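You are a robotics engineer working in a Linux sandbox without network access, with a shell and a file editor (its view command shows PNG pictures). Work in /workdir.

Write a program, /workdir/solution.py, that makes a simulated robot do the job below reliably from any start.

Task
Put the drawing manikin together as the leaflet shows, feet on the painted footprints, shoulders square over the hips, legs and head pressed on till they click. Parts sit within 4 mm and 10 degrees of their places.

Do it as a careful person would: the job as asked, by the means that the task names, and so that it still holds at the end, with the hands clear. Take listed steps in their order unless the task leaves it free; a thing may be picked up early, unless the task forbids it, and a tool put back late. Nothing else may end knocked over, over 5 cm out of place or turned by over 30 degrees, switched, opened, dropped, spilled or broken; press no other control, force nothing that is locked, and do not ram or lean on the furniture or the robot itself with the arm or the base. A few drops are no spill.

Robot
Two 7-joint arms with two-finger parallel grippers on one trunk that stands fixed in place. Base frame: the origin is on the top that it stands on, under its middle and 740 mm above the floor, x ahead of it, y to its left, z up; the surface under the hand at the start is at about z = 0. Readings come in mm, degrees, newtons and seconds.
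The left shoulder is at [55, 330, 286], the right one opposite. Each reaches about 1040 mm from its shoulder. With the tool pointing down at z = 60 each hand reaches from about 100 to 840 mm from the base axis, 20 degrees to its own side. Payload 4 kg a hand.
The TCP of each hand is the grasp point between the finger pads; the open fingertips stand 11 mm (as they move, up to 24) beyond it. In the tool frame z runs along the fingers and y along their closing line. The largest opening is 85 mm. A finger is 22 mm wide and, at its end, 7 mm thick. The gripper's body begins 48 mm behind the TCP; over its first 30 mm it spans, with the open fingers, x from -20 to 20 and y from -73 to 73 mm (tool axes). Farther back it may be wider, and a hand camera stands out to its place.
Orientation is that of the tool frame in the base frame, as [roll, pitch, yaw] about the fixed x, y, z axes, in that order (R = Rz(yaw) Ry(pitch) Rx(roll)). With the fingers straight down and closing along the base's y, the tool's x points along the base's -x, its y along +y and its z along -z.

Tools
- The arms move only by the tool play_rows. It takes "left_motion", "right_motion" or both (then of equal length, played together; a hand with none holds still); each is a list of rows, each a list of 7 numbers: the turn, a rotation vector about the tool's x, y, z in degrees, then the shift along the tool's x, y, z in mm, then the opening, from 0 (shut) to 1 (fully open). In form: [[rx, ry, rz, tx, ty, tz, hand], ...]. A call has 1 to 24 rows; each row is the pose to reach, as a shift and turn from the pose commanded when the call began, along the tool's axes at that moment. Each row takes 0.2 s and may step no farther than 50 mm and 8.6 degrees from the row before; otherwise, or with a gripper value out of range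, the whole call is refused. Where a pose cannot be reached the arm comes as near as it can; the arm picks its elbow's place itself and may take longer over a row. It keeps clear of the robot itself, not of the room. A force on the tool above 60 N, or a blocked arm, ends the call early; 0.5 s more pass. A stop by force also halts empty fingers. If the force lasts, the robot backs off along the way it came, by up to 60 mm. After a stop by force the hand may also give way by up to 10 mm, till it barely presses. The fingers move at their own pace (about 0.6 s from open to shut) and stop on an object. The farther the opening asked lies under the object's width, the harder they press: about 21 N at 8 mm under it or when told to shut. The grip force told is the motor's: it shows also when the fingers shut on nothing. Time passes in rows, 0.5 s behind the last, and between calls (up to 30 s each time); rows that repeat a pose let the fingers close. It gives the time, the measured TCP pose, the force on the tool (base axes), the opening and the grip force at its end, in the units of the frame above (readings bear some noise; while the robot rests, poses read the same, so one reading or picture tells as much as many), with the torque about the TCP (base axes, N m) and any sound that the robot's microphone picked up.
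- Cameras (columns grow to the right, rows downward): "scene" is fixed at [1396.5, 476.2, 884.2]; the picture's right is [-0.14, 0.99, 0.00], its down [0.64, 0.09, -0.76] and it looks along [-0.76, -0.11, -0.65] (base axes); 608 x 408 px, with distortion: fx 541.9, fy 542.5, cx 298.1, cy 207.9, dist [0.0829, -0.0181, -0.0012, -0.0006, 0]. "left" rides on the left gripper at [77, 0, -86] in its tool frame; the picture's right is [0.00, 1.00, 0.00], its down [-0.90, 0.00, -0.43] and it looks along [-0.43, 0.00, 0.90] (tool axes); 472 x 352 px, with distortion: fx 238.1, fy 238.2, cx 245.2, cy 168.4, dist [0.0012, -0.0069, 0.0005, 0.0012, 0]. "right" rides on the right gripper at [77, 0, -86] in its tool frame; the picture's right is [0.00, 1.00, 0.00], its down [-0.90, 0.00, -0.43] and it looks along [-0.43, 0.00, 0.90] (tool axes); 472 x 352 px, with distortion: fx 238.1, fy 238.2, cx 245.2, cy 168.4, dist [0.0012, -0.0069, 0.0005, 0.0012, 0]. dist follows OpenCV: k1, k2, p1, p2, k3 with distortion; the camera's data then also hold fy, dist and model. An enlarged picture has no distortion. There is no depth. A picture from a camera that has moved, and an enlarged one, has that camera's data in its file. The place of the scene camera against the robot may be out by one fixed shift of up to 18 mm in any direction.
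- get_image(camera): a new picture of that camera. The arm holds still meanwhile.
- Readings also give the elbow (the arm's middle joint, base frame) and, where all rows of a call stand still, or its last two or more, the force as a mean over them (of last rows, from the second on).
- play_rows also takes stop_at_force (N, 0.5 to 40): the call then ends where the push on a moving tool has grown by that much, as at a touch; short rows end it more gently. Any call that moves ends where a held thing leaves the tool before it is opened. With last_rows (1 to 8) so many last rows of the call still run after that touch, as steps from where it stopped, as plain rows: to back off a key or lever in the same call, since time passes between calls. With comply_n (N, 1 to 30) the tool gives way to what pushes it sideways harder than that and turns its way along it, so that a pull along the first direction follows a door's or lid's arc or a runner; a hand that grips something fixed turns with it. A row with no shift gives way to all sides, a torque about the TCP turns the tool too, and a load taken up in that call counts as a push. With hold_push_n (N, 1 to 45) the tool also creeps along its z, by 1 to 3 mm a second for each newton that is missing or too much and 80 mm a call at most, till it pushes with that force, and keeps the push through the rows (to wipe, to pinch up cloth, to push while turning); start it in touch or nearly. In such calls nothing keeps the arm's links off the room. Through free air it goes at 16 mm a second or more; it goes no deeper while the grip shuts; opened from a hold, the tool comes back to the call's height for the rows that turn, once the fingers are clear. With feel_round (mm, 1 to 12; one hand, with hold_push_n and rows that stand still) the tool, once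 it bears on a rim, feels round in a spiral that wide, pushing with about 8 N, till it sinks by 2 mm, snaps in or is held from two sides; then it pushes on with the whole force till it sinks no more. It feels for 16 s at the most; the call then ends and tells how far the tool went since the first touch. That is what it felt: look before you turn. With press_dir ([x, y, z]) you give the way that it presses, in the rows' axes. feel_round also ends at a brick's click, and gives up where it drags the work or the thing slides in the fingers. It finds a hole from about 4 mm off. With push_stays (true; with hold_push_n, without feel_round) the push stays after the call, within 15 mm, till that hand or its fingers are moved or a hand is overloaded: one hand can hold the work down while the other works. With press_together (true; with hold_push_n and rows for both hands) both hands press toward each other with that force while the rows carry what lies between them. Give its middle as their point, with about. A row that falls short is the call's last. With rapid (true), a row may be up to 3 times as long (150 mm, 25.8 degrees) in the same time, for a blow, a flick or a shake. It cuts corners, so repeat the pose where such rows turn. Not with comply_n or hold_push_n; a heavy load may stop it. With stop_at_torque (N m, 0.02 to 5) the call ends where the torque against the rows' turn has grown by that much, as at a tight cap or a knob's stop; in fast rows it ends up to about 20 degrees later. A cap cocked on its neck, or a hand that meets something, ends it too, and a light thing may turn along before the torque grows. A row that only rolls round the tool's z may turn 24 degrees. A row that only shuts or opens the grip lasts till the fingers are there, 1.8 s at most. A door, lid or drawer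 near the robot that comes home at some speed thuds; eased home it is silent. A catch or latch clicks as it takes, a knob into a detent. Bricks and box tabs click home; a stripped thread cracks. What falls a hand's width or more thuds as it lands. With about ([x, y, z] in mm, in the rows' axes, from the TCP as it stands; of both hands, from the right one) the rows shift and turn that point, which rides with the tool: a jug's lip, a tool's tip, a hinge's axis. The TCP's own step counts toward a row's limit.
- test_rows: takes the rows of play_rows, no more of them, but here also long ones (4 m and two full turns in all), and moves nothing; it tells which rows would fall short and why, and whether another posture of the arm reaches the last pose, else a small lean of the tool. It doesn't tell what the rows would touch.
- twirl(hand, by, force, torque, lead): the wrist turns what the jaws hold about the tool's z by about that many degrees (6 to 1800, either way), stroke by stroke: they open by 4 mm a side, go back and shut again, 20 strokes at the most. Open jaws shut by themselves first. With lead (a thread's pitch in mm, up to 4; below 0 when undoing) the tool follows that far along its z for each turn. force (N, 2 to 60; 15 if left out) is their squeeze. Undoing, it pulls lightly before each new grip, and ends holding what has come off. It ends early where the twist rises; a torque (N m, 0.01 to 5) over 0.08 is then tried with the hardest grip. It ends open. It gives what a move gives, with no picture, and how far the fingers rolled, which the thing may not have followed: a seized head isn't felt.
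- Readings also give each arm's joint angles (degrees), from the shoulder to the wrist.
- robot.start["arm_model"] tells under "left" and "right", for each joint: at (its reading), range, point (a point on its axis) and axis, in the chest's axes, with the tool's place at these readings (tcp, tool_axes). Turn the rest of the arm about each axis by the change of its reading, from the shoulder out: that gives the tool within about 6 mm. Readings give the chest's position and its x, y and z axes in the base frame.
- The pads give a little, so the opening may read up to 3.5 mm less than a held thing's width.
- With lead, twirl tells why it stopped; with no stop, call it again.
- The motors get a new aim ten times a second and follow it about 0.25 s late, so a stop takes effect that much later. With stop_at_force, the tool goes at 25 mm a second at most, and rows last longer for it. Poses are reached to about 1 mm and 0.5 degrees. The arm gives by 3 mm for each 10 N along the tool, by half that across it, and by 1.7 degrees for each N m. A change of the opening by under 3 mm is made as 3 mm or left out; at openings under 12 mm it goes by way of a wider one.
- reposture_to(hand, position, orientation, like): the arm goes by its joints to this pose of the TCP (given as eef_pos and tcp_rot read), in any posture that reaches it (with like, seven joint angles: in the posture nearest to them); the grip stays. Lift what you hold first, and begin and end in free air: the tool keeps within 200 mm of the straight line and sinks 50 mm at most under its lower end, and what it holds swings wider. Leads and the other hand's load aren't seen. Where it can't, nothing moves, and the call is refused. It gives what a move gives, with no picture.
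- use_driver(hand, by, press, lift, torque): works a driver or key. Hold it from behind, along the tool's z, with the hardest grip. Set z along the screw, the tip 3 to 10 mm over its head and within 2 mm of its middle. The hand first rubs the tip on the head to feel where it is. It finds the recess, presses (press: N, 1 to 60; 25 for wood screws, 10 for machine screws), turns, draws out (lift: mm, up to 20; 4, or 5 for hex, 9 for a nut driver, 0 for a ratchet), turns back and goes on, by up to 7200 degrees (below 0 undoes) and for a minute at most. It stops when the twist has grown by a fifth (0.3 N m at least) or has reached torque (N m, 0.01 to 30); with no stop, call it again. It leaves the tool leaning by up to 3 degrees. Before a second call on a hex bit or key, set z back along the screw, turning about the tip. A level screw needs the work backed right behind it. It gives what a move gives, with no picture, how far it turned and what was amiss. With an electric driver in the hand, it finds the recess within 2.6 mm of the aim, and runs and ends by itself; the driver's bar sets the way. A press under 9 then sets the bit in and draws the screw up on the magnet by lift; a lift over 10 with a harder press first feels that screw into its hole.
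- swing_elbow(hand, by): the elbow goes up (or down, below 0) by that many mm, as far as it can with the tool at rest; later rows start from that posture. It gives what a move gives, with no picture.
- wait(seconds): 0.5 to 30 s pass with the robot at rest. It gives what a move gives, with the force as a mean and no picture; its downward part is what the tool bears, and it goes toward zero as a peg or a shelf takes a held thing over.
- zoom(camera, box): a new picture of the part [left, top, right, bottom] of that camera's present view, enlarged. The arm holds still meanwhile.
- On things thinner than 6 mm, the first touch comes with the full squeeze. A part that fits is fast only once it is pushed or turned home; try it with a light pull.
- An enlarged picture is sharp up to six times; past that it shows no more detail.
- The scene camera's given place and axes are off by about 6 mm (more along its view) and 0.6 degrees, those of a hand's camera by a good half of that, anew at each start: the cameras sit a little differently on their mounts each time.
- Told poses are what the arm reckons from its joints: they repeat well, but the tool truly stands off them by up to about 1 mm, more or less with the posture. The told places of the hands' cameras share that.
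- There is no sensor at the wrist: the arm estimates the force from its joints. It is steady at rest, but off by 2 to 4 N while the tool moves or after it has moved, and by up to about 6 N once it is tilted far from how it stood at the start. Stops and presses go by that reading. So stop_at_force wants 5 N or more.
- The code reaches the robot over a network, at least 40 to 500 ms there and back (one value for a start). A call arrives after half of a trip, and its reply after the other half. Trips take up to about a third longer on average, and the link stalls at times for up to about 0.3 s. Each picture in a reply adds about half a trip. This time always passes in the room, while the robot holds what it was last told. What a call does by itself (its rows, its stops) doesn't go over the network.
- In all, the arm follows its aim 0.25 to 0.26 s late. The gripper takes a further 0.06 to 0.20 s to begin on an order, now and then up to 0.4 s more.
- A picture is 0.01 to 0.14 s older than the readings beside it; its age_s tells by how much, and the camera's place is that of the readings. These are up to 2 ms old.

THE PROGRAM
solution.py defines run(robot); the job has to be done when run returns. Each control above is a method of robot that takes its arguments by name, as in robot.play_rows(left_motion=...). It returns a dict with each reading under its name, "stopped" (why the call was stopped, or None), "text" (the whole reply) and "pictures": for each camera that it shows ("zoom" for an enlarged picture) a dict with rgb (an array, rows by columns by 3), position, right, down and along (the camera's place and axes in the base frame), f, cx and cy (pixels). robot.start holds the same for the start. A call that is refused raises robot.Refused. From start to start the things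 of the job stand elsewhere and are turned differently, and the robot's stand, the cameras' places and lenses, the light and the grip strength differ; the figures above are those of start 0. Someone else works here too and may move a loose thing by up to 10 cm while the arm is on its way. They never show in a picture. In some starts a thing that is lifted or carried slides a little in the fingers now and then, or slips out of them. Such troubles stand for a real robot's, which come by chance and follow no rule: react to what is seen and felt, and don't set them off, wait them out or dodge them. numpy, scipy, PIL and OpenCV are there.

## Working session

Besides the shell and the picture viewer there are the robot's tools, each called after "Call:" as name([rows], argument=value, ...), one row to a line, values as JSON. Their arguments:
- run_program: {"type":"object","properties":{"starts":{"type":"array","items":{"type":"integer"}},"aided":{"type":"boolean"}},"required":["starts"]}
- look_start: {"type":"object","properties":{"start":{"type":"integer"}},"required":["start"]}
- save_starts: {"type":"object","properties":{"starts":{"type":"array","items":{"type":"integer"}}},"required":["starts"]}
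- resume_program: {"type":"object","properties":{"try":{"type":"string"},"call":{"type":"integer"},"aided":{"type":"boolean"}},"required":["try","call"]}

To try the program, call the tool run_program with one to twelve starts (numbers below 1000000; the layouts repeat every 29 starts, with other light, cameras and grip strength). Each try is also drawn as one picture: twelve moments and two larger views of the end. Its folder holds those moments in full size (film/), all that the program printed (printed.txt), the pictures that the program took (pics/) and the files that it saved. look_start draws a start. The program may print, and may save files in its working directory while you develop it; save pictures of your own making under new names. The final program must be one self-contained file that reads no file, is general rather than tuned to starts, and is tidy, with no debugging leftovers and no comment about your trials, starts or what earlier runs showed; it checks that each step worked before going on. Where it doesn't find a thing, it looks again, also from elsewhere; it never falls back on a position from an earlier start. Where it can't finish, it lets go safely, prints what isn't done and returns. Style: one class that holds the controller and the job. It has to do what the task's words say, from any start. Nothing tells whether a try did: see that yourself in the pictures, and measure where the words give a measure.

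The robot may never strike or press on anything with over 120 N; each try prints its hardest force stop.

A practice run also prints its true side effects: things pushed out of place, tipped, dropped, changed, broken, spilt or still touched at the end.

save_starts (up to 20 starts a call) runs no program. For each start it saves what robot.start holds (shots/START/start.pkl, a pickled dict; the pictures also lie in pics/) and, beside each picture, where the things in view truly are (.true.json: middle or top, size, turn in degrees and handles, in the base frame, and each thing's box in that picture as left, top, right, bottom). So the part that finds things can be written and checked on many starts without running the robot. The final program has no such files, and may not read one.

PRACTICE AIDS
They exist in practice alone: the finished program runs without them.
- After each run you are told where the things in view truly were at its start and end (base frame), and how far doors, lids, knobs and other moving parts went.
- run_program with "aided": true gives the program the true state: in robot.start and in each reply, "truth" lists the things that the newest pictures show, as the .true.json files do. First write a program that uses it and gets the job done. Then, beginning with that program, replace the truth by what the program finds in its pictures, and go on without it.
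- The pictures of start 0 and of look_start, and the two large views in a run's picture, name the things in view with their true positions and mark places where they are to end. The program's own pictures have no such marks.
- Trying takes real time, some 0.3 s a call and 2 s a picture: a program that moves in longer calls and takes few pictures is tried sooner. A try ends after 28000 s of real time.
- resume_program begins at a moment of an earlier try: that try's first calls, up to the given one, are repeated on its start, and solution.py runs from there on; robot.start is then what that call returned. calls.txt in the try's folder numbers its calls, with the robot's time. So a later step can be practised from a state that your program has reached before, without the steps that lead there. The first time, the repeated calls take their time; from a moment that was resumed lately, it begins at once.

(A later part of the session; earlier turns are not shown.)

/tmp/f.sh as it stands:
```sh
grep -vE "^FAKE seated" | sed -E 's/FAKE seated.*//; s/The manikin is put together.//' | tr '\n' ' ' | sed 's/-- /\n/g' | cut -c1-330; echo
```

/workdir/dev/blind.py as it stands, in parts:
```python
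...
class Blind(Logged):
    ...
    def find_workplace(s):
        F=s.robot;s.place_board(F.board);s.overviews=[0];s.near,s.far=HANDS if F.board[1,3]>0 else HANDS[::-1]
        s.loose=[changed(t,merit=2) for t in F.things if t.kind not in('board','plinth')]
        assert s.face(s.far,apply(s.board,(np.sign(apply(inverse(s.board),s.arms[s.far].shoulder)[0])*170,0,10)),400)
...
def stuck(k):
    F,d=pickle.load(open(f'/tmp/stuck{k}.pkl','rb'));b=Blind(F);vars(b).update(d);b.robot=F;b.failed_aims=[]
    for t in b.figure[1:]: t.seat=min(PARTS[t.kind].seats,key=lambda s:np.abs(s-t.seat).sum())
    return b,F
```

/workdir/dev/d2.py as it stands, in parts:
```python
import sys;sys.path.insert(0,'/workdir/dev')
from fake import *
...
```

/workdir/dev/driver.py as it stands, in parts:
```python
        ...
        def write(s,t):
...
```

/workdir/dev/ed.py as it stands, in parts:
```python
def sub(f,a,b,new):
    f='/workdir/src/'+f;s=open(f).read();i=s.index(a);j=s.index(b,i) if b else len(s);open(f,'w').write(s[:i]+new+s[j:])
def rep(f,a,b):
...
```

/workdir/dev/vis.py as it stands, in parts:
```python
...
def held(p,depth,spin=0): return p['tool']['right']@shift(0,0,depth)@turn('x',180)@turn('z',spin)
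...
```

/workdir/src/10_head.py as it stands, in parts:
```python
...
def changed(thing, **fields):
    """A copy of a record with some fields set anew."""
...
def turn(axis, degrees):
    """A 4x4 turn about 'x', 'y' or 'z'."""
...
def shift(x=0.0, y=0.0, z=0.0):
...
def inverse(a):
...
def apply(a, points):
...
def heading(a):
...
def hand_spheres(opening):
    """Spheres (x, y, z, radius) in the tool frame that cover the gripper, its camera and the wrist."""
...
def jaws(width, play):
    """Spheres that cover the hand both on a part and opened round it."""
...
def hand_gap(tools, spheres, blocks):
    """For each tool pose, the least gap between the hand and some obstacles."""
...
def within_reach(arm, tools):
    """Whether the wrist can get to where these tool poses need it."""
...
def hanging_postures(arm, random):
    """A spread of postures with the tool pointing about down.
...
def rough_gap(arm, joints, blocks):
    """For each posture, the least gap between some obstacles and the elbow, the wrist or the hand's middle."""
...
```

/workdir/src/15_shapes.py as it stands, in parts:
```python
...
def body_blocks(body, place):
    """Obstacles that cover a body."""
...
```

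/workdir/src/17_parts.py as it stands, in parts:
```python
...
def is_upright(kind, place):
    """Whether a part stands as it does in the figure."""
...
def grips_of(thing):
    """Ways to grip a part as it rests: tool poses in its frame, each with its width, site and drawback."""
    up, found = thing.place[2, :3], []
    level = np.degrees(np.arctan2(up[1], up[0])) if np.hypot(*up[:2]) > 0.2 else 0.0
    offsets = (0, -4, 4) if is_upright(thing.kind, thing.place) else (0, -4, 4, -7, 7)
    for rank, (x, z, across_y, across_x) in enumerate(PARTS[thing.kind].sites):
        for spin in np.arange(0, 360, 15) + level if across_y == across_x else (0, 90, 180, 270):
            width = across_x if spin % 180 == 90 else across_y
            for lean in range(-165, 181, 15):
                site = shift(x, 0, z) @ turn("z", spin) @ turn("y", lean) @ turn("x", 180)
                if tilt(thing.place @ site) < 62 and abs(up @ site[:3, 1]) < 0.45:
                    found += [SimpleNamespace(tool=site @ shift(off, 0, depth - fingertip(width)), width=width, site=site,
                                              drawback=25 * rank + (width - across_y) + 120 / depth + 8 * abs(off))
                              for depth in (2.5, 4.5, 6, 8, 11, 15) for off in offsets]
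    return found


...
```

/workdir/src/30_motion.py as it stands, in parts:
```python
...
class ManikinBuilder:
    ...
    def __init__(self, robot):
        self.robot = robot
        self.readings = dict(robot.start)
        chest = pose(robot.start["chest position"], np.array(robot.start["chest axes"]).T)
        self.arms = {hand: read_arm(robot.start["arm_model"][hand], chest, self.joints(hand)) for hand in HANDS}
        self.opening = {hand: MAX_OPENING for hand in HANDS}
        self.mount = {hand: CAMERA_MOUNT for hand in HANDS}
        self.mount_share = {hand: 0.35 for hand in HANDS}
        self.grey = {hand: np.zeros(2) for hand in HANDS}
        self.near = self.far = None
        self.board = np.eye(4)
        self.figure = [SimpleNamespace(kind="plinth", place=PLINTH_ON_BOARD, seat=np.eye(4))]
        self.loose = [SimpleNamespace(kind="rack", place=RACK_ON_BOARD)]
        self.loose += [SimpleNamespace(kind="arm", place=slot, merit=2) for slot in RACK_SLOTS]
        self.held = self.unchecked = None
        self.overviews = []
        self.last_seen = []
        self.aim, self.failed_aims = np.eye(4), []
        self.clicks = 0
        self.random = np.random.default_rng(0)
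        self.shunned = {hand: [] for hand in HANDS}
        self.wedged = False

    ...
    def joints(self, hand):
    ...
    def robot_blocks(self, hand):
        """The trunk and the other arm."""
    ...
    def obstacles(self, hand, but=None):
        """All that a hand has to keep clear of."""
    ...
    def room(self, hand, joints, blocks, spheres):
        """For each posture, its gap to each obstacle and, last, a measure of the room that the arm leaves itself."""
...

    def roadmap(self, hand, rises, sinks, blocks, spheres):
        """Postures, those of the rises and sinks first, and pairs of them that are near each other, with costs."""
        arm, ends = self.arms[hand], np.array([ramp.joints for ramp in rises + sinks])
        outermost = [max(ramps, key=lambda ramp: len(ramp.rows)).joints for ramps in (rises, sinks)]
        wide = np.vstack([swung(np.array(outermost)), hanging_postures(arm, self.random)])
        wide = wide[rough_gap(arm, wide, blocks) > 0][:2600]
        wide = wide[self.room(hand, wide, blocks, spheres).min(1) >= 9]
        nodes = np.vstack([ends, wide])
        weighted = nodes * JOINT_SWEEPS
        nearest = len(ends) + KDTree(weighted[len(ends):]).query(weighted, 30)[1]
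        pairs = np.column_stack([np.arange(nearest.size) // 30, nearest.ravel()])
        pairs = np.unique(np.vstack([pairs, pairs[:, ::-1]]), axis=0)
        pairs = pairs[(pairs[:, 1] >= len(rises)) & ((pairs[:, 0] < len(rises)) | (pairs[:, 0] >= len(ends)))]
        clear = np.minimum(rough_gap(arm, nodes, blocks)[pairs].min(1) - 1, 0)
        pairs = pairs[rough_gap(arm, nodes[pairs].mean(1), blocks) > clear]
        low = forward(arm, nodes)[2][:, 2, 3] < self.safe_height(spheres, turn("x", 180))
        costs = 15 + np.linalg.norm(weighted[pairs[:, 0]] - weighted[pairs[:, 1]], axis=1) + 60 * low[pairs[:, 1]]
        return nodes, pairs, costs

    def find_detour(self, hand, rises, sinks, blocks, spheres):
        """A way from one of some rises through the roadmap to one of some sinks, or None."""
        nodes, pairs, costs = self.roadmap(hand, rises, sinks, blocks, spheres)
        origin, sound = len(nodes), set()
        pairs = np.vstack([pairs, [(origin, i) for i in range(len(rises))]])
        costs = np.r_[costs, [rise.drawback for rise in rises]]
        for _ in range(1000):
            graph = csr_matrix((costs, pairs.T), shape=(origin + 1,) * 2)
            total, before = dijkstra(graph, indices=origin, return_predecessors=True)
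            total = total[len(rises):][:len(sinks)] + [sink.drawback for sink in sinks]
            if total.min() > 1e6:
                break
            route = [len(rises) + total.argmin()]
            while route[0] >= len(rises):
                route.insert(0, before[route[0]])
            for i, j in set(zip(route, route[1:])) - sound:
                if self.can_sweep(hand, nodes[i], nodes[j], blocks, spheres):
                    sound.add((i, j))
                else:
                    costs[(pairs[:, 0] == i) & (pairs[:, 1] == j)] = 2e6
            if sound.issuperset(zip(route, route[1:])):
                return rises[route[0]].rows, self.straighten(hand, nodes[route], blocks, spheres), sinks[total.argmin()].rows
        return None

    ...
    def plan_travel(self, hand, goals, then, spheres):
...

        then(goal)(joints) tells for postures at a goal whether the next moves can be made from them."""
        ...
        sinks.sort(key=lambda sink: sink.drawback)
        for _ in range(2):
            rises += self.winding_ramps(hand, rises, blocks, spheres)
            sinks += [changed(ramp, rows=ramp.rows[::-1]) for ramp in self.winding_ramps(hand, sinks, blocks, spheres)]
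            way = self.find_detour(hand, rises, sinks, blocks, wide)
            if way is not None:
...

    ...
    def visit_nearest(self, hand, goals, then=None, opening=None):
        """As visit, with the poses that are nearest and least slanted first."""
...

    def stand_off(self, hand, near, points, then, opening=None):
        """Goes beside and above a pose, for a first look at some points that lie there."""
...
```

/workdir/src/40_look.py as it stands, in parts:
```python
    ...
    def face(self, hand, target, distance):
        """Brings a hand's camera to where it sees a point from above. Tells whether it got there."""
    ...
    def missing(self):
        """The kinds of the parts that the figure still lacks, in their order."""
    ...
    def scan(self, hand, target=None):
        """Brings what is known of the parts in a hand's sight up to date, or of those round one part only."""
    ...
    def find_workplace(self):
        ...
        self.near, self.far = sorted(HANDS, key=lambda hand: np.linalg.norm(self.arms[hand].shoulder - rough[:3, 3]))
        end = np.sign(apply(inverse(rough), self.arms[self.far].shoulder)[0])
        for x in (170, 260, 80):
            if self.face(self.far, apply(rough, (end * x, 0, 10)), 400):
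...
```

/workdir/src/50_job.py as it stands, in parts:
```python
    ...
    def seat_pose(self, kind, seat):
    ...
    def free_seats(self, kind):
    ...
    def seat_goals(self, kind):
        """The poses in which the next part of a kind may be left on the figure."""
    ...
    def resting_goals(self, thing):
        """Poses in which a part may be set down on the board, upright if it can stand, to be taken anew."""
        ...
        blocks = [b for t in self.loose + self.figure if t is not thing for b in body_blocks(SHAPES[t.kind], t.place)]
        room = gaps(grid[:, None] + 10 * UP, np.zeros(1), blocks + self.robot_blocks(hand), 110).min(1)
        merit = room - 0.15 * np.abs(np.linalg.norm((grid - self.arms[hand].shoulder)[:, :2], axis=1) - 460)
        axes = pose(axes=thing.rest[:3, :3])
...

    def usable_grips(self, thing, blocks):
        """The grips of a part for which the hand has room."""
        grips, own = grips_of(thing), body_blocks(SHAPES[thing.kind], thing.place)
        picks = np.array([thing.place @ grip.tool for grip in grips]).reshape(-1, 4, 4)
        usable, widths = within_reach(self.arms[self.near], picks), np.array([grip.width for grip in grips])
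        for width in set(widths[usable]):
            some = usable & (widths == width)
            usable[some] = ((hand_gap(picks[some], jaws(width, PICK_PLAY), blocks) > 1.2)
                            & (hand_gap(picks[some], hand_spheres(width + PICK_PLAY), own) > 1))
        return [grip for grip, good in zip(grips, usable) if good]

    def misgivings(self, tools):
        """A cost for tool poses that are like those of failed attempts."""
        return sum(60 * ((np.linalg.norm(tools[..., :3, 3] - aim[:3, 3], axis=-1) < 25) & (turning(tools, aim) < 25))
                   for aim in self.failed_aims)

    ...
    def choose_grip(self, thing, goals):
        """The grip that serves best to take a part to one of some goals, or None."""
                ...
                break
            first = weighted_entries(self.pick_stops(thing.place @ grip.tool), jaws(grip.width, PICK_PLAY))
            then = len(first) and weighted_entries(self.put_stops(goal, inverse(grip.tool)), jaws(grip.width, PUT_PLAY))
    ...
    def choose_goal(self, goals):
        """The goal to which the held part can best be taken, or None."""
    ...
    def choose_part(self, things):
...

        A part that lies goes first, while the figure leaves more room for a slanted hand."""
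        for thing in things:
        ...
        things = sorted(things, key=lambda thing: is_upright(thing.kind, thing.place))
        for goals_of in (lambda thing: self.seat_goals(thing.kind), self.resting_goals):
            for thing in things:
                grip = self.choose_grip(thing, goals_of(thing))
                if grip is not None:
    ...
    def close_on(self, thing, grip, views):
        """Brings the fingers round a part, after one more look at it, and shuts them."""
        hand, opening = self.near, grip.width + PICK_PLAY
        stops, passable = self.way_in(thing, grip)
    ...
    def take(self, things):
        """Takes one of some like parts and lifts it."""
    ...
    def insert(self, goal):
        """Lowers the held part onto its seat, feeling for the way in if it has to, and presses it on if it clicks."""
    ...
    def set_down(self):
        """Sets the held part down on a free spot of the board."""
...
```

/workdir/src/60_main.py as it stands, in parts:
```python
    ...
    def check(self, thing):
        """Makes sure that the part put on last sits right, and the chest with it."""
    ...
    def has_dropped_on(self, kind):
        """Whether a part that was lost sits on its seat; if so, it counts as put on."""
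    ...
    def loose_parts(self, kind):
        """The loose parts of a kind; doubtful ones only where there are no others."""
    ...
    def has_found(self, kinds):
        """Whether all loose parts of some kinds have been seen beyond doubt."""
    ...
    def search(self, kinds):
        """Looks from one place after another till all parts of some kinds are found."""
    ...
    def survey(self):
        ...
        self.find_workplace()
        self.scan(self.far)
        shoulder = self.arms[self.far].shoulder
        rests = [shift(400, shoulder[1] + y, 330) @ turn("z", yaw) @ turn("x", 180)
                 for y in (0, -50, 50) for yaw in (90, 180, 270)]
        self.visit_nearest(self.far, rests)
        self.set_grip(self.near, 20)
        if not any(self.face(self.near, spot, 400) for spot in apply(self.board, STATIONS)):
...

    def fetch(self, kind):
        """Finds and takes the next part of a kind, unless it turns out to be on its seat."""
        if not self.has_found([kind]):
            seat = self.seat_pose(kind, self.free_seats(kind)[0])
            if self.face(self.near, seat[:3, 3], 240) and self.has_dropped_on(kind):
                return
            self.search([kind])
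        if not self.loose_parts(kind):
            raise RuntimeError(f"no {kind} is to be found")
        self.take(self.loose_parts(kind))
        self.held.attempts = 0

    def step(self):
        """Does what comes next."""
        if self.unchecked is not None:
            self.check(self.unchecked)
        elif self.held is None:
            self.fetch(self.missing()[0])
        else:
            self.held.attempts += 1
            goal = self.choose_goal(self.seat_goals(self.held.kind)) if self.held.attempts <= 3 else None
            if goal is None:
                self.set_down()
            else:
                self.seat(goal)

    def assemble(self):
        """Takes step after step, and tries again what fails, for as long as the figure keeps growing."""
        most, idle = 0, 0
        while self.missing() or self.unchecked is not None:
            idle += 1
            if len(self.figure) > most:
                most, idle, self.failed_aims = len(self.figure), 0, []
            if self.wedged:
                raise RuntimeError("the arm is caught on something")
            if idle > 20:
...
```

```bash
cd /workdir && export OMP_NUM_THREADS=1 && python3 /tmp/t8.py; bash /tmp/f.sh < /tmp/b2.txt | cut -c1-200; cat dev/fake.py | head -120
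```

```text
-- 1 1620 0
1 7 1 8 [[-0.86, 0.43, 0.26], [-0.42, -0.35, -0.84], [52.63, -159.45, 29.16]] 8
1 7 2 8 [[0.86, -0.43, -0.26], [0.15, 0.71, -0.68], [45.29, -172.99, 27.2]] 0
1 7 2 8 [[-0.86, 0.43, 0.26], [0.15, 0.71, -0.68], [45.29, -172.99, 27.2]] 0
1 7 2 8 [[0.86, -0.43, -0.26], [-0.34, -0.12, -0.93], [50.08, -164.85, 29.64]] 7
1 7 2 8 [[-0.86, 0.43, 0.26], [-0.34, -0.12, -0.93], [50.08, -164.85, 29.64]] 7
1 7 1 8 [[0.86, -0.43, -0.26], [0.02, 0.55, -0.84], [48.28, -168.17, 29.16]] 14
-- 2 3888 0
0 7 0 8 [[-0.94, 0.34, 0.0], [-0.09, -0.24, -0.97], [266.3, 170.17, 26.09]] 0
-1 8 0 7 [[0.94, -0.34, 0.0], [0.0, -0.0, -1.0], [264.41, 164.98, 24.37]] 0
-1 7 -1 8 [[-0.94, 0.34, 0.0], [-0.09, -0.24, -0.97], [266.12, 169.68, 24.16]] 0
-1 8 1 7 [[0.94, -0.34, 0.0], [0.0, -0.0, -1.0], [264.41, 164.98, 25.87]] 0
-1 8 3 7 [[0.94, -0.34, 0.0], [0.0, -0.0, -1.0], [264.41, 164.98, 27.87]] 0
-2 7 -1 8 [[-0.94, 0.34, 0.0], [-0.09, -0.24, -0.97], [265.99, 169.32, 22.71]] 0

10 grip leg (222, 45);  grip leg None; grip leg None; FAKE set down leg [-57.6 -72.7  18.4] [-1.  0.  0.] grip chest (240, 40);  grip arm (96, 3);  grip neck (98, 15);   END 349.1 cpu 61 rep 29 seated
13 grip leg None;  grip leg None; grip leg None; FAKE set down leg [ 81.3 -65.5  18.4] [-1. -0.  0.] plan stand_off ['leg'] 2 8;  grip hips (199, 15);  grip arm (103, 3);   END 428.1 cpu 81 rep 53 sea
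14 grip leg (145, 15);  grip arm (103, 3);   END 314.8 cpu 62 rep 25 seated 9 
15  grip arm (102, 12); plan stand_off ['arm'] 2 9; plan stand_off ['arm'] 1 10;   END 295.0 cpu 70 rep 18 seated 9 /tmp/built_7894.py:986: UserWarning: Gimbal lock detected. Setting third angle to ze
16 grip leg None;  grip leg None; grip leg None; FAKE set down leg [-161.6  -39.6   10. ] [0. 0. 1.]  END 283.1 cpu 55 rep 9 seated 9 
17 grip leg (98, 0);  grip hips (131, 30);  grip arm (102, 12);   END 277.9 cpu 41 rep 11 seated 9 
18 grip leg (127, 0);  grip arm (103, 3);   END 360.3 cpu 63 rep 41 seated 9 
19  grip hips (97, 15);  grip head (155, 30);   END 287.9 cpu 51 rep 19 seated 9 
20 ADDED neck plan stand_off ['chest'] 1 10;  grip arm (106, 3);   END 306.5 cpu 54 rep 22 seated 9 
21  grip arm (100, 12);  grip neck (95, 0);  grip head (102, 0);   END 298.8 cpu 45 rep 19 seated 9 
22 grip leg (111, 15);  grip arm (106, 12);   END 255.8 cpu 43 rep 9 seated 9 
23 grip leg (170, 44);  grip arm (101, 12); plan stand_off ['arm'] 1 8;  grip neck (122, 15);   END 285.5 cpu 57 rep 14 seated 9 
24 grip leg None;  grip leg None; grip leg None; FAKE set down leg [-181.1   58.8   10. ] [ 0. -0.  1.] grip hips (134, 30);  grip neck (220, 45);   END 306.7 cpu 89 rep 15 seated 9 
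27 grip leg (100, 0);  grip arm (107, 3);   END 336.6 cpu 52 rep 30 seated 9 
28 grip leg (121, 30);  grip hips (93, 15);  grip arm (108, 12);   END 285.4 cpu 58 rep 17 seated 9 

"""stand-in for the robot: kinematics, ray-cast pictures, crude grasping, seating, slips"""
import pickle,json,os
from exp import *
COL={'light':(200,155,104),'dark':(112,85,66),'steel':(150,152,158),'black':(35,35,38),'white':(235,235,235),'hole':(25,18,12),'grey':(128,128,128)}
def load_truth(k):
    T={}
    for c in['scene','left','right']:
        for t in json.load(open(f'/workdir/shots/{k}/pics/000_{c}.true.json'))['things']: T[(t['name'],tuple(t['centre']))]=t
    return list(T.values())
def render(items,C,f,c,size):
    W,H=size;v=SimpleNamespace(camera=C,f=f,centre=np.array(c),size=np.array(size))
    u=np.stack(np.meshgrid((np.arange(W)-c[0])/f,(np.arange(H)-c[1])/f),-1);rays=(u@C[:3,:2].T+C[:3,2]).astype(np.float32)
    depth=np.where(rays[...,2]<-.01,-C[2,3]/np.minimum(rays[...,2],-.01),1e5);im=np.empty((H,W,3),np.float32);im[:]=(178,160,134);L=unit((.3,.4,1))
    for body,place in items:
        back=inverse(place);eye=apply(back,C[:3,3])
        for pc in body.pieces:
            m=paint(v,apply(place,pc.points),blank(v))>0
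            if not m.any(): continue
            pl=pc.planes[pc.planes[:,:3]@eye+pc.planes[:,3]>0]
            if not len(pl): continue
            n=(pl[:,:3]@place[:3,:3].T).astype(np.float32);t=(-(pl[:,:3]@eye+pl[:,3])).astype(np.float32)/np.minimum(rays[m]@n.T,-1e-3)
            k=t.argmax(1);d=np.minimum(t[np.arange(len(k)),k],np.linalg.norm(pc.points-eye,axis=1).max());ok=d<depth[m];idx=tuple(a[ok] for a in np.nonzero(m))
            depth[idx]=d[ok];im[idx]=np.array(COL[pc.tone])*(.62+.38*np.clip(n[k[ok]]@L,-.3,1))[:,None]
        for mk in body.marks:
            if mk.tone=='crease': continue
            P=apply(place,mk.points+mk.lift*(abs(mk.lift[2])>1)*.0);nz=place[:3,:3]@unit(mk.lift)
            if (C[:3,3]-P[0])@nz<=0: continue
            m=paint(v,P,blank(v))>0;t=((P[0]+place[:3,:3]@mk.lift-C[:3,3])@nz)/np.minimum(rays[m]@nz,-1e-3)
            ok=np.abs(t-depth[m])<1.;im[tuple(a[ok] for a in np.nonzero(m))]=COL[mk.tone]
    return np.clip(cv2.GaussianBlur(im,(0,0),.5)+np.random.default_rng(0).normal(0,1.5,im.shape),0,255).astype(np.uint8)
class Fake:
    class Refused(Exception): pass
    def __init__(s,k,slip=(),lying=(),seed=0):
        s.rng=np.random.default_rng(seed);s.slip=list(slip)
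        s.start=pickle.load(open(f'/workdir/shots/{k}/start.pkl','rb'));T=s.start['truth']=load_truth(k)
        s.r={k:v for k,v in s.start.items() if k not in('pictures','truth','arm_model')}
        chest=pose(s.start['chest position'],np.array(s.start['chest axes']).T);s.arms={h:read_arm(s.start['arm_model'][h],chest,s.r[h+'_joint angles']) for h in HANDS}
        b=[t for t in T if kind_of(t)=='board'][0];s.board=pose([*b['centre'][:2],0])@turn('z',b['yaw'])
        s.things=[SimpleNamespace(kind=kind_of(t),place=s.guess(t)) for t in T if kind_of(t) not in('board','plinth','arm')]
        s.plinth=s.board@PLINTH_ON_BOARD
        s.things+=[SimpleNamespace(kind=a,place=b) for a,b in[('rack',s.board@RACK_ON_BOARD),('plinth',s.plinth),('board',s.board)]+[('arm',s.board@x) for x in RACK_SLOTS]]
        for kind in PARTS:
            while sum(t.kind==kind for t in s.things)<ORDER.count(kind): s.things.append(SimpleNamespace(kind=kind,place=s.board@shift(-150,-90,10)));print('ADDED',kind)
        for kind in lying: s.scatter([t for t in s.things if t.kind==kind][0],apply(s.board,(0,0,0)),250)
        s.held=None;s.r['clock']=0.;s.repost=0;s.text=''
        for h in HANDS: s.put(h,np.array(s.r[h+'_joint angles'],float),0)
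    def ground(s,p): return 10.*(np.abs(apply(inverse(s.board),p)[...,:2])<(380,150)).all(-1)
    def guess(s,t):
        k=kind_of(t)
        if k not in PARTS or t['tilt']<8 or t['tilt']>170: return true_pose(t)
        b=SHAPES[k];mid=(b.points.min(0)+b.points.max(0))/2;ext=np.diff(t['foot_top_z'])[0]
        R=min(rest_poses(k),key=lambda R:abs(np.degrees(np.arccos(R[2,2].clip(-1,1)))-t['tilt'])+abs(np.ptp(apply(R,b.points)[:,2])-ext))
        R=turn('z',t['yaw'])@pose(axes=R[:3,:3])@pose(-mid);return settled(b,pose(t['centre'])@R,s.ground)
    def scatter(s,t,near,r):
        b=SHAPES[t.kind];rests=[R for R in rest_poses(t.kind) if abs(R[2,2])<.9]
        for _ in range(500):
            P=settled(b,pose(near*(1,1,0)+[*s.rng.uniform(-r,r,2),10])@turn('z',s.rng.uniform(0,15))@rests[s.rng.integers(len(rests))],s.ground)
            sp=body_spheres(b,P);y=apply(inverse(s.board),sp[:,:3])[:,1]
            if y.max()<150 and y.min()>-220 and gaps(sp[None,:,:3],sp[:,3],[x for o in s.things if o is not t and o.kind not in('board','leaflet') for x in body_blocks(SHAPES[o.kind],o.place)]).min()>3: break
        t.place=P;print('FAKE scatter',t.kind,(inverse(s.board)@P)[:3,3],'up',P[2,:3])
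    def T(s,h): return forward(s.arms[h],np.array([s.r[h+'_joint angles']],float))[2][0]
    def put(s,h,q,dt):
        s.r[h+'_joint angles']=q;T=s.T(h);s.r[h+'_eef_pos']=T[:3,3];s.r[h+'_tcp_rot']=Rotation.from_matrix(T[:3,:3]).as_euler('xyz',degrees=True)
        if s.held and s.held[0]==h: s.held[1].place=T@s.held[2]
        s.r['clock']=round(s.r['clock']+dt,1);s.r['text']=s.text;s.text='';return dict(s.r)
    def seat_of(s,t,tol=2.5):
        for seat in PARTS[t.kind].seats:
            for same in symmetries(t.kind):
                d=inverse(s.plinth@seat)@t.place@same
                if np.hypot(*d[:2,3])<tol and d[2,2]>.99 and -12<d[2,3]<PARTS[t.kind].entry and (PARTS[t.kind].spins>2 or abs(heading(d))<12): return s.plinth@seat@turn('z',heading(d))@inverse(same),d
    def bump(s,h,q):
        sp=hand_spheres(s.r[h+'_grip_width']);P=apply(forward(s.arms[h],q)[2][0],sp[:,:3])
        for t in s.things:
            if not(s.held and s.held[1] is t) and t.kind not in('leaflet',) and s.r[h+'_grip_width']>1:
                g=gaps(P[None],sp[:,3],body_blocks(SHAPES[t.kind],t.place),5).min()
                if g<-1.5: print('FAKE BUMP',t.kind,round(g,1))
    def play_rows(s,**k):
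        h='left' if 'left_motion' in k else 'right';q=np.array(s.r[h+'_joint angles'],float)[None];T=forward(s.arms[h],q)[2][0];rows=k[h+'_motion'];prev=np.eye(4)
        assert 1<=len(rows)<=24
        for r in rows:
            D=pose(r[3:6],Rotation.from_rotvec(r[:3],degrees=True).as_matrix());d,a=apart(D,prev);assert d<=50 and a<=8.6,(d,a);prev=D
            q=approach(s.arms[h],q,T@D)[0]
        w=rows[-1][6]*85
        if s.held and s.held[0]==h:
            t=s.held[1]
            if w>s.r[h+'_grip_width']+1: s.put(h,q[0],0);s.release();s.r[h+'_grip_width']=w
            elif t.kind in s.slip and len(rows)>2 and apart(T,T@prev)[0]>60: s.slip.remove(t.kind);s.put(h,q[0],0);s.held=None;s.scatter(t,t.place[:3,3],100);s.r[h+'_grip_width']=0
            elif 'hold_push_n' in k and PARTS[t.kind].clicks and s.seat_of(t): s.text='heard: snap'
        else:
            if w==0 and s.r[h+'_grip_width']>1:
                for t in s.things:
                    if t.kind not in PARTS: continue
                    H=inverse(T)@t.place;P=apply(H,surface(t.kind));tip=fingertip(25);P=P[(np.abs(P[:,0])<11)&(P[:,2]<tip)&(P[:,2]>tip-38)&(np.abs(P[:,1])<s.r[h+'_grip_width']/2)]
                    if len(P): w=np.ptp(P[:,1])-.7;s.held=(h,t,shift(y=-(P[:,1].max()+P[:,1].min())/2)@H);break
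            s.r[h+'_grip_width']=w
        s.bump(h,q);return s.put(h,q[0],.2*len(rows)+.8)
    def release(s):
        t=s.held[1];s.held=None;f=s.seat_of(t)
        if f: t.place=f[0];print('FAKE seated',t.kind,f[1][:3,3],round(heading(f[1]),1))
        else: t.place=settled(SHAPES[t.kind],t.place,s.ground);print('FAKE set down',t.kind,(inverse(s.board)@t.place)[:3,3],t.place[2,:3])
    def reposture_to(s,hand,like,**k):
        s.repost+=1;return s.put(hand,np.array(like),1+np.abs(np.array(like)-s.r[hand+'_joint angles']).max()/17)
    def zoom(s,camera,box):
        p=s.start['pictures'][camera];size=(472,351) if camera!='scene' else (608,408);z=min(size[0]/(box[2]-box[0]),size[1]/(box[3]-box[1]),20);c=np.array([box[0]+box[2],box[1]+box[3]])/2
        C=s.T(camera)@CAMERA_MOUNT if camera!='scene' else squared(pose(p['position'],np.c_[p['right'],p['down'],p['along']]))
        pic=dict(f=p['f']*z,cx=size[0]/2+(p['cx']-c[0])*z,cy=size[1]/2+(p['cy']-c[1])*z,position=C[:3,3],right=C[:3,0],down=C[:3,1],along=C[:3,2])
        items=[(SHAPES[t.kind],t.place) for t in s.things]+[(f(s.r[h+'_grip_width']),s.T(h)) for h in HANDS for f in(finger_pads,finger_links)]
        pic['rgb']=render(items,C,pic['f'],(pic['cx'],pic['cy']),size);s.r['clock']=round(s.r['clock']+.3,1)
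        return {'pictures':{'zoom':pic}}
_S={}
def surface(kind):
    if kind not in _S:
        rng=np.random.default_rng(0);out=[]
        for p in SHAPES[kind].pieces:
            F=p.points[ConvexHull(p.points).simplices];w=rng.dirichlet((1,1,1),(len(F),12));out.append((w@F).reshape(-1,3))
        _S[kind]=np.vstack(out)
    return _S[kind]
if __name__=='__main__':
    opt=dict(a.split('=') for a in sys.argv[2:]);F=Fake(int(sys.argv[1]),opt.get('slip','').split(','),[a for a in opt.get('lying','').split(',') if a],int(opt.get('seed',0)))
    os.chdir('/tmp');b=Logged(F);t0=time.time()
```

```bash
cd /workdir && cp -r src src_ctx8 && cat dev/ed.py && cat > /tmp/e1.py <<'EOF'
import sys,re;sys.path.insert(0,'/workdir/dev')
from ed import *
for f in ('50_job.py','60_main.py'):
    p='/workdir/src/'+f;s=open(p).read().replace('self.near','self.hand');open(p,'w').write(s)
rep('50_job.py','''        body, hand = SHAPES[thing.kind], self.hand
        grid =''','''        body, shoulder = SHAPES[thing.kind], self.arms[self.near].shoulder
        grid =''')
rep('50_job.py','blocks + self.robot_blocks(hand), 110)','blocks + self.robot_blocks(self.hand), 110)')
rep('50_job.py','(grid - self.arms[hand].shoulder)','(grid - shoulder)')
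sub('50_job.py','    def usable_grips','    def misgivings','''    def usable_grips(self, thing, blocks):
        """The grips of a part for which the hand has room; where that is scarce, the fingers get less play."""
        grips, own, usable = grips_of(thing), body_blocks(SHAPES[thing.kind], thing.place), []
        picks = np.array([thing.place @ grip.tool for grip in grips]).reshape(-1, 4, 4)
        left, widths = within_reach(self.arms[self.hand], picks), np.array([grip.width for grip in grips])
        for play, margin, drawback in ((PICK_PLAY, 1.2, 0), (PICK_PLAY / 2, 0.4, 90)):
            for width in set(widths[left]):
                some = np.flatnonzero(left & (widths == width))
                some = some[(hand_gap(picks[some], jaws(width, play), blocks) > margin)
                            & (hand_gap(picks[some], hand_spheres(width + play), own) > 1)]
                usable += [changed(grips[i], play=play, drawback=grips[i].drawback + drawback) for i in some]
                left[some] = False
        return usable

''')
p='/workdir/src/50_job.py';s=open(p).read()
s=s.replace('jaws(grip.width, PICK_PLAY)','jaws(grip.width, grip.play)').replace('grip.width + PICK_PLAY','grip.width + grip.play');open(p,'w').write(s)
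rep('17_parts.py','''    offsets = (0, -4, 4) if is_upright(thing.kind, thing.place) else (0, -4, 4, -7, 7)
''','')
rep('17_parts.py','for off in offsets]','for off in (0, -4, 4, -7, 7)]')
rep('50_job.py','''        for goals_of in (lambda thing: self.seat_goals(thing.kind), self.resting_goals):
            for thing in things:
                grip = self.choose_grip(thing, goals_of(thing))''','''        for to_seat in (True, False)[self.hand == self.far:]:
            for thing in things:
                grip = self.choose_grip(thing, self.seat_goals(thing.kind) if to_seat else self.resting_goals(thing))''')
rep('50_job.py','''        A part that lies goes first, while the figure leaves more room for a slanted hand."""''','''        A part that lies goes first, while the figure leaves more room for a slanted hand. The far hand seats none."""''')
rep('30_motion.py','self.near = self.far = None','self.near = self.far = self.hand = None')
rep('30_motion.py','''        self.clicks = 0
''','''        self.clicks = self.reaches = 0
''')
rep('30_motion.py','''    def stand_off(''','''    def work_with(self, hand):
        """Makes a hand the working one, after the other has moved out of its way."""
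        if hand != self.hand:
            out, side = 580 if self.hand == self.near else 400, self.arms[self.hand].shoulder[1]
            rests = [shift(out, side + y, 330) @ turn("z", yaw) @ turn("x", 180)
                     for y in (0, -50, 50) for yaw in (90, 180, 270)]
            self.visit_nearest(self.hand, rests)
            self.hand = hand

    def stand_off(''')
rep('60_main.py','''        self.scan(self.far)
        shoulder = self.arms[self.far].shoulder
        rests = [shift(400, shoulder[1] + y, 330) @ turn("z", yaw) @ turn("x", 180)
                 for y in (0, -50, 50) for yaw in (90, 180, 270)]
        self.visit_nearest(self.far, rests)
''','''        self.scan(self.far)
        self.work_with(self.near)
''')
rep('40_look.py','''        end = np.sign(apply(inverse(rough), self.arms[self.far].shoulder)[0])
''','''        self.hand, end = self.far, np.sign(apply(inverse(rough), self.arms[self.far].shoulder)[0])
''')
sub('60_main.py','    def fetch','    def assemble','''    def fetch(self, kind):
        """Finds and takes the next part of a kind, unless it turns out to be on its seat.

        Where the near hand keeps failing, the far one has a turn if it is near enough."""
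        if not self.has_found([kind]):
            self.work_with(self.near)
            seat = self.seat_pose(kind, self.free_seats(kind)[0])
            if self.face(self.hand, seat[:3, 3], 240) and self.has_dropped_on(kind):
                return
            self.search([kind])
        things = self.loose_parts(kind)
        if not things:
            raise RuntimeError(f"no {kind} is to be found")
        self.reaches += 1
        distance = min(np.linalg.norm(thing.place[:3, 3] - self.arms[self.far].shoulder) for thing in things)
        self.work_with(self.far if self.reaches % 6 in (4, 5) and distance < 850 else self.near)
        self.take(things)
        self.held.attempts = self.reaches = 0

    def step(self):
        """Does what comes next."""
        if self.unchecked is not None:
            self.check(self.unchecked)
        elif self.held is None:
            self.fetch(self.missing()[0])
        else:
            self.held.attempts += 1
            to_seat = self.held.attempts <= 3 and self.hand == self.near
            goal = self.choose_goal(self.seat_goals(self.held.kind)) if to_seat else None
            if goal is None:
                self.set_down()
            else:
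                self.seat(goal)

''')
EOF
python3 /tmp/e1.py && sed -i 's/s.near,s.far=HANDS if F.board\[1,3\]>0 else HANDS\[::-1\]/s.near,s.far=HANDS if F.board[1,3]>0 else HANDS[::-1];s.hand=s.far/; s/environ.get(.NF.,3)/environ.get("NF",7)/; s/b.failed_aims=\[\]$/b.failed_aims=[];b.hand=b.hand or b.near/' dev/blind.py && cat > /tmp/t9.py <<'EOF'
import sys;sys.path.insert(0,'/workdir/dev')
from blind import *
for k in eval(sys.argv[1]):
    b,F=stuck(k);print('--',k,b.joints(b.near).round());t0=time.time()
    try: b.assemble();print('OK')
    except (RuntimeError,KeyError) as e: print('FAILED',e)
    print('cpu',round(time.time()-t0),F.r['clock'])
EOF
export OMP_NUM_THREADS=1; python3 /tmp/t9.py "[1,2,12]" 2>&1 | cut -c1-400
```

```text
def sub(f,a,b,new):
    f='/workdir/src/'+f;s=open(f).read();i=s.index(a);j=s.index(b,i) if b else len(s);open(f,'w').write(s[:i]+new+s[j:])
def rep(f,a,b):
    f='/workdir/src/'+f;s=open(f).read();assert s.count(a)==1,(f,a,s.count(a));open(f,'w').write(s.replace(a,b))
-- 1 [ 125.  -37.   93.   90. -156.  -95.  -62.]
plan stand_off ['neck'] 7 9; FAKE seated neck [-0.  0. -1.] 0.0
plan stand_off ['head'] 3 10; plan stand_off ['head'] 2 9; FAKE seated head [ 0.  0. -1.] -150.0
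OK
cpu 40 399.5
-- 2 [-120.  -39.  -72.   96.  -37.   96.    3.]
plan stand_off ['neck'] 4 9; FAKE seated neck [ 0.  0. -1.] -90.0
FAKE seated head [-0. -0. -1.] -90.0
OK
cpu 16 352.5
-- 12 [-130.  -22. -100.   90.  -22.   86.  121.]
plan stand_off ['head'] None 14; Trying again: the arm finds no way there.
plan stand_off ['head'] None 19; Trying again: the arm finds no way there.
plan stand_off ['head'] None 23; Trying again: the arm finds no way there.
plan stand_off ['head'] 5 12; FAKE set down head [ 120. -100.   10.] [-0. -0.  1.]
FAKE seated head [-0. -0. -1.] -30.0
OK
cpu 89 469.0
```

```bash
cd /workdir && export OMP_NUM_THREADS=1; python3 /tmp/t6.py "[11]" 2>&1 | cut -c1-300; cat > /tmp/t10.py <<'EOF'
import sys;sys.path.insert(0,'/workdir/dev')
from blind import *
b,F=stuck(11);h=b.near;arm=b.arms[h];B=b.obstacles(h)
print(h,'shoulder',apply(inverse(b.board),arm.shoulder),[(t.kind,(inverse(b.board)@t.place)[:3,3].round(),round(heading(inverse(b.board)@t.place))) for t in b.loose+b.figure])
for op in (85,36):
  sp=hand_spheres(op)+(0,0,0,SWING)
  Q=hanging_postures(arm,np.random.default_rng(0));Q=Q[rough_gap(arm,Q,B)>-5];R=np.vstack([b.room(h,Q[i:i+1500],B,sp) for i in range(0,len(Q),1500)])
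  ok=R.min(1)>=9;print(op,len(Q),ok.sum())
  print(np.histogram(Q[ok,0],np.arange(-180,181,15))[0])
EOF
python3 /tmp/t10.py
```

```text
-- 11 [-135.  -56.  -78.  106.  -55.   91. -160.]
grip leg None; 
  feasible [(array([-397.9,   33. ,  185.6]), 16), (array([-397.9,  -57. ,  185.6]), 16), (array([-397.9,  -12. ,  185.6]), 16), (array([-424.3,   33. ,  185.6]), 16)] rises 5 sinks 47
     sink [ 165.  -43. -149.   35.  -18.   89.  169.] 6 119
     sink [ 166.  -36. -147.   35.  -17.   96.  170.] 8 121
     sink [ 164.  -49. -150.   35.  -19.   83.  168.] 4 124
     sink [ 165.  -51. -150.   42.  -20.   75.  169.] 2 124
     rise [-136.  -44.  -70.   83.  -44.  109. -169.]
   detour 13 63 None
   detour 21 87 None
plan stand_off ['leg'] None 25; the arm finds no way there
right shoulder [274.3 278.3 285.9] [('hips', array([-189., -111.,   10.]), -7), ('ball', array([-429.,   70.,    0.]), 77), ('chest', array([ 136., -115.,   10.]), 165), ('neck', array([  36., -107.,   10.]), 67), ('leg', array([-401.,  -12.,    9.]), 90), ('head', array([158.,  78.,  10.]), 154), ('leaflet', array([-35., 186.,   0.]), -1), ('rack', array([250.,  80.,  10.]), 0), ('arm', array([269.,  80., 135.]), 0), ('arm', array([231.,  80., 135.]), 180), ('plinth', array([ 0., 30., 10.]), 0), ('leg', array([-14.,  30.,  30.]), 0)]
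85 14237 7009
[302 990 901 831 778 388 244 186 330 190  68  40  19   7   5   5   6  26 131 209 219 340 530 264]
36 14237 7036
[302 988 910 828 773 394 247 184 329 191  66  39  19   7   5   5   6  29 131 217 221 344 533 268]
```

```bash
cd /workdir && export OMP_NUM_THREADS=1; cat > /tmp/t11.py <<'EOF'
import sys;sys.path.insert(0,'/workdir/dev')
from blind import *
b,F=stuck(int(sys.argv[1]));h=b.near;arm=b.arms[h];B=b.obstacles(h)
sp=hand_spheres(36)+(0,0,0,SWING)
Q=hanging_postures(arm,np.random.default_rng(0))[:12*23].reshape(23,12,7)
print(Q[0].round())
R=b.room(h,Q.reshape(-1,7),B,sp).reshape(23,12,-1)
for i in range(23): print(int(Q[i,0,0]),' '.join(f'{R[i,j].min():4.0f}/{R[i,j].argmin():<2d}' for j in range(12)))
for i,x in enumerate(B[:22]): print(i,(inverse(b.board)@x.place)[:3,3].round(),x.half.round(),end=' | ')
print([ (i,x.half) for i,x in enumerate(B) if x.half[0]==222])
EOF
python3 /tmp/t11.py 11
```

```text
[[-165.  -26.    0.  123.    0.   83.    0.]
 [-165.  -26.    0.  123.    0.   62.    0.]
 [-165.  -26.    0.  123.  165.  -74.    0.]
 [-165.  -26.    0.  123. -165.  -74.    0.]
 [-165.  -24.    0.  128.    0.   76.    0.]
 [-165.  -24.    0.  128.    0.   57.    0.]
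 [-165.  -24.    0.  128.  165.  -68.    0.]
 [-165.  -24.    0.  128. -165.  -68.    0.]
 [-165.  -29.    0.  124.    0.   85.    0.]
 [-165.  -29.    0.  124.    0.   64.    0.]
 [-165.  -29.    0.  124.  165.  -77.    0.]
 [-165.  -29.    0.  124. -165.  -77.    0.]]
-165   29/31  -28/9    16/9    29/31   27/9   -29/9    13/9    29/31   29/57  -11/9    29/31   29/31
-150   11/9   -56/9     8/9    34/9     5/9   -57/9     4/9    29/9    29/57  -37/9    27/9    35/57
-135    4/9   -65/9    14/9    14/9    -2/9   -66/9    10/9    10/9    26/9   -46/9    35/9    35/9 
-120   12/9   -55/9    35/9     8/9     6/9   -56/9    30/9     5/9    29/57  -36/9    35/57   28/9 
-105   27/31  -27/9    35/57   16/9    18/31  -27/9    22/31   14/9    21/31  -11/11   35/57   34/9 
-90   14/31    4/11   20/31   24/9    -8/31    3/11   -7/31   22/9     9/31   18/11   19/31   33/1 
-75    1/31    1/16    6/31   35/57  -26/31   17/16  -23/31   30/10    0/31   19/16   11/31   35/57
-60    5/31   17/10   17/10   17/10  -23/31  -16/31   11/10   11/10    4/31   20/31   29/10   29/10
-45    4/31   14/10   14/10   14/10  -13/31   -4/31    8/10  -15/31    5/31   23/31   24/10   18/31
-30   14/10   14/10   14/10   14/10    8/10    8/10    8/10   -9/31   24/10   24/10   24/10   12/31
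-15   14/10   14/10   14/10   14/10    8/10    8/10    8/10    8/10   24/10   24/10   24/10   24/10
0   14/10   14/10   14/10   14/10    8/10    8/10    8/10    8/10   23/9    23/9    23/9    23/9 
15   14/10   14/10   14/10   14/10    8/10    8/10    8/10    8/10   -3/9    -3/9    -3/9    -3/9 
30   10/9    10/9    10/9    10/9     8/10    8/10    8/10    8/10  -13/9   -13/9   -13/9   -13/9 
45   14/10   14/10   14/10   14/10    8/10    8/10    8/10    8/10   -8/9    -8/9    -8/9    -8/9 
60   13/9    13/9    13/9    13/9     8/10    8/10    8/10    8/10  -10/9   -10/9   -10/9   -10/9 
75   14/10   14/10   14/10   14/10    8/10    8/10    8/10    8/10    3/9     3/9     3/9     3/9 
90   14/10    3/1    14/10   14/10    8/10    2/1     8/10    8/10   18/31   16/1    18/31   18/31
105   14/10  -14/1    14/10   14/10    8/10  -15/1     8/10    8/10   24/10    3/1    24/10   24/10
120   14/10   14/10   14/10   14/10    8/10    8/10    8/10    8/10   24/10   24/10   24/10   24/10
135   14/10   14/10   14/10   14/10    8/10    8/10    8/10    8/10   20/31   20/31   20/31   20/31
150   19/10   19/10   19/10   19/10   12/10   12/10   12/10   12/10   19/31   19/31   19/31   19/31
165   22/31   22/31   22/31   22/31   23/31   23/31   23/31   23/31   20/31   20/31   20/31   20/31
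0 [550.  88.  15.] [ 0.  0. 65.] | 1 [550.  88. 500.] [  0.   0. 500.] | 2 [ 738. -193.  143.] [  0.   0. 198.] | 3 [ 682. -160.  486.] [  0.   0. 265.] | 4 [ 545. -260.  663.] [  0.   0. 212.] | 5 [ 465. -393.  555.] [  0.   0. 140.] | 6 [ 481. -378.  410.] [ 52.  40. 105.] | 7 [   0.    0. -250.] [2000. 2000.  250.] | 8 [0. 0. 5.] [380. 150.   5.] | 9 [   0. 1015. 1000.] [2000.  484. 1000.] | 10 [   0.  895. 1368.] [2000.  605.  632.] | 11 [-200. 1008.  452.] [320. 492.  42.] | 12 [-620.  945.  695.] [ 60. 555. 105.] | 13 [620. 945. 695.] [ 60. 555. 105.] | 14 [-400.  490.  457.] [ 0.  0. 41.] | 15 [-200.  490.  457.] [ 0.  0. 41.] | 16 [  0. 490. 457.] [ 0.  0. 41.] | 17 [-189. -111.   25.] [12.  1. 15.] | 18 [-189. -111.   56.] [ 0.  0. 16.] | 19 [-429.   70.   10.] [ 0.  0. 10.] | 20 [ 136. -115.   36.] [12.  1. 26.] | 21 [ 136. -115.   72.] [ 0.  0. 11.] | [(31, array([222.,  20., 162.]))]
```

```bash
cd /workdir && export OMP_NUM_THREADS=1; cat > /tmp/t12.py <<'EOF'
import sys;sys.path.insert(0,'/workdir/dev')
from blind import *
import exp
from scipy.sparse.csgraph import connected_components,breadth_first_order
class Dbg(Blind):
    def can_sweep(s,*a):
        r=super().can_sweep(*a);s.n[int(r)]+=1;return r
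    def roadmap(s,hand,rises,sinks,*a):
        nodes,pairs,costs=super().roadmap(hand,rises,sinks,*a)
        g=csr_matrix((costs,pairs.T),shape=(len(nodes),)*2);d=dijkstra(g,indices=range(len(rises)),min_only=True)
        print('nodes',len(nodes),'pairs',len(pairs),'reach',np.histogram(nodes[d<1e6,0],np.arange(-180,181,15))[0],'\n  all',np.histogram(nodes[:,0],np.arange(-180,181,15))[0]);return nodes,pairs,costs
    def find_detour(s,hand,rises,sinks,*a):
        s.n=[0,0];t0=time.time();w=super().find_detour(hand,rises,sinks,*a);print('   detour',len(rises),len(sinks),s.n,round(time.time()-t0),w and np.round(w[1]));return w
for k in eval(sys.argv[1]):
    b,F=stuck(k);b.__class__=Dbg;b.n=[0,0];print('--',k,b.joints(b.near).round())
    try: b.step();print('OK')
    except RuntimeError as e: print(e)
EOF
python3 /tmp/t12.py "[11]"
```

```text
-- 11 [-135.  -56.  -78.  106.  -55.   91. -160.]
grip leg None; nodes 1471 pairs 50369 reach [ 51 186 184 146 131  84  51  40  57  41  13  16  11   4   4   4   6   9  21  48  65  64  93  48] 
  all [ 51 186 184 146 131  84  51  40  57  41  13  16  11   4   4   4   6   9  21  48  68  67 128 101]
   detour 13 63 [0, 0] 2 None
nodes 1525 pairs 52282 reach [ 58 202 165 159 139  95  27  37  68  35  19  14  11   4   4   4   4  14  35  50  48  68 145 120] 
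  all [ 58 202 165 159 139  95  27  37  68  35  19  14  11   4   4   4   4  14  35  50  48  68 145 120]
   detour 21 87 [52, 36] 2 None
plan stand_off ['leg'] None 12; the arm finds no way there
```

```bash
cd /workdir && cat > /tmp/e1.py <<'EOF'
import sys,re;sys.path.insert(0,'/workdir/dev')
from ed import *
rep('30_motion.py','''    def roadmap(self, hand, rises, sinks, blocks, spheres):
        """Postures, those of the rises and sinks first, and pairs of them that are near each other, with costs."""''','''    def roadmap(self, hand, rises, sinks, blocks, spheres, density):
        """Postures, those of the rises and sinks first, and pairs of them that are near each other, with costs.

        density: how many postures are tried for every 20 degrees of the first joint."""''')
rep('30_motion.py','''        wide = wide[rough_gap(arm, wide, blocks) > 0][:2600]
''','''        wide = wide[rough_gap(arm, wide, blocks) > 0]
        wide = np.vstack([wide[wide[:, 0] // 20 == i][:density] for i in range(-9, 9)])
''')
rep('30_motion.py','def find_detour(self, hand, rises, sinks, blocks, spheres):','def find_detour(self, hand, rises, sinks, blocks, spheres, density):')
rep('30_motion.py','self.roadmap(hand, rises, sinks, blocks, spheres)','self.roadmap(hand, rises, sinks, blocks, spheres, density)')
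rep('30_motion.py','''        for _ in range(2):
            rises +=''','''        for density in (220, 700):
            rises +=''')
rep('30_motion.py','self.find_detour(hand, rises, sinks, blocks, wide)','self.find_detour(hand, rises, sinks, blocks, wide, density)')
EOF
python3 /tmp/e1.py; export OMP_NUM_THREADS=1; python3 /tmp/t12.py "[11,4,26]"
```

```text
-- 11 [-135.  -56.  -78.  106.  -55.   91. -160.]
grip leg None; nodes 1641 pairs 56839 reach [ 73 186 137 127 100  88  75  59  74  71  37  34  23   5   4   5   9  20  61  62  70  53 106  59] 
  all [ 73 186 137 127 100  88  75  59  74  71  37  34  23   5   4   5   9  20  61  62  73  56 143 119]
   detour 13 63 [0, 0] 2 None
nodes 4638 pairs 168023 reach [287 594 400 416 344 290 194 148 243 165  55  39  26   5   4   5   5  40 112 203 194 193 395 281] 
  all [287 594 400 416 344 290 194 148 243 165  55  39  26   5   4   5   5  40 112 203 194 193 395 281]
   detour 21 87 [24, 29] 4 None
plan stand_off ['leg'] None 13; the arm finds no way there
-- 4 [  64.  -27.   11.  127. -159.  -70.  -60.]
nodes 1716 pairs 58334 reach [106 254 250 154 106  85  73  49  74 107  84  42  20   6   4   4   9   2  12  34  40  29 107  65] 
  all [106 254 250 154 106  85  73  49  74 107  84  42  20   6   4   4   9   2  12  34  40  29 107  65]
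   detour 13 292 [1, 4] 2 [[ 112.  -31.   93.  100. -145.  -41.  -37.]
 [ 161.  -35.  142.   64. -160.  -87.  -16.]]
OK
-- 26 [120. -30.  90. 120.  13.  66. -82.]
OK
```

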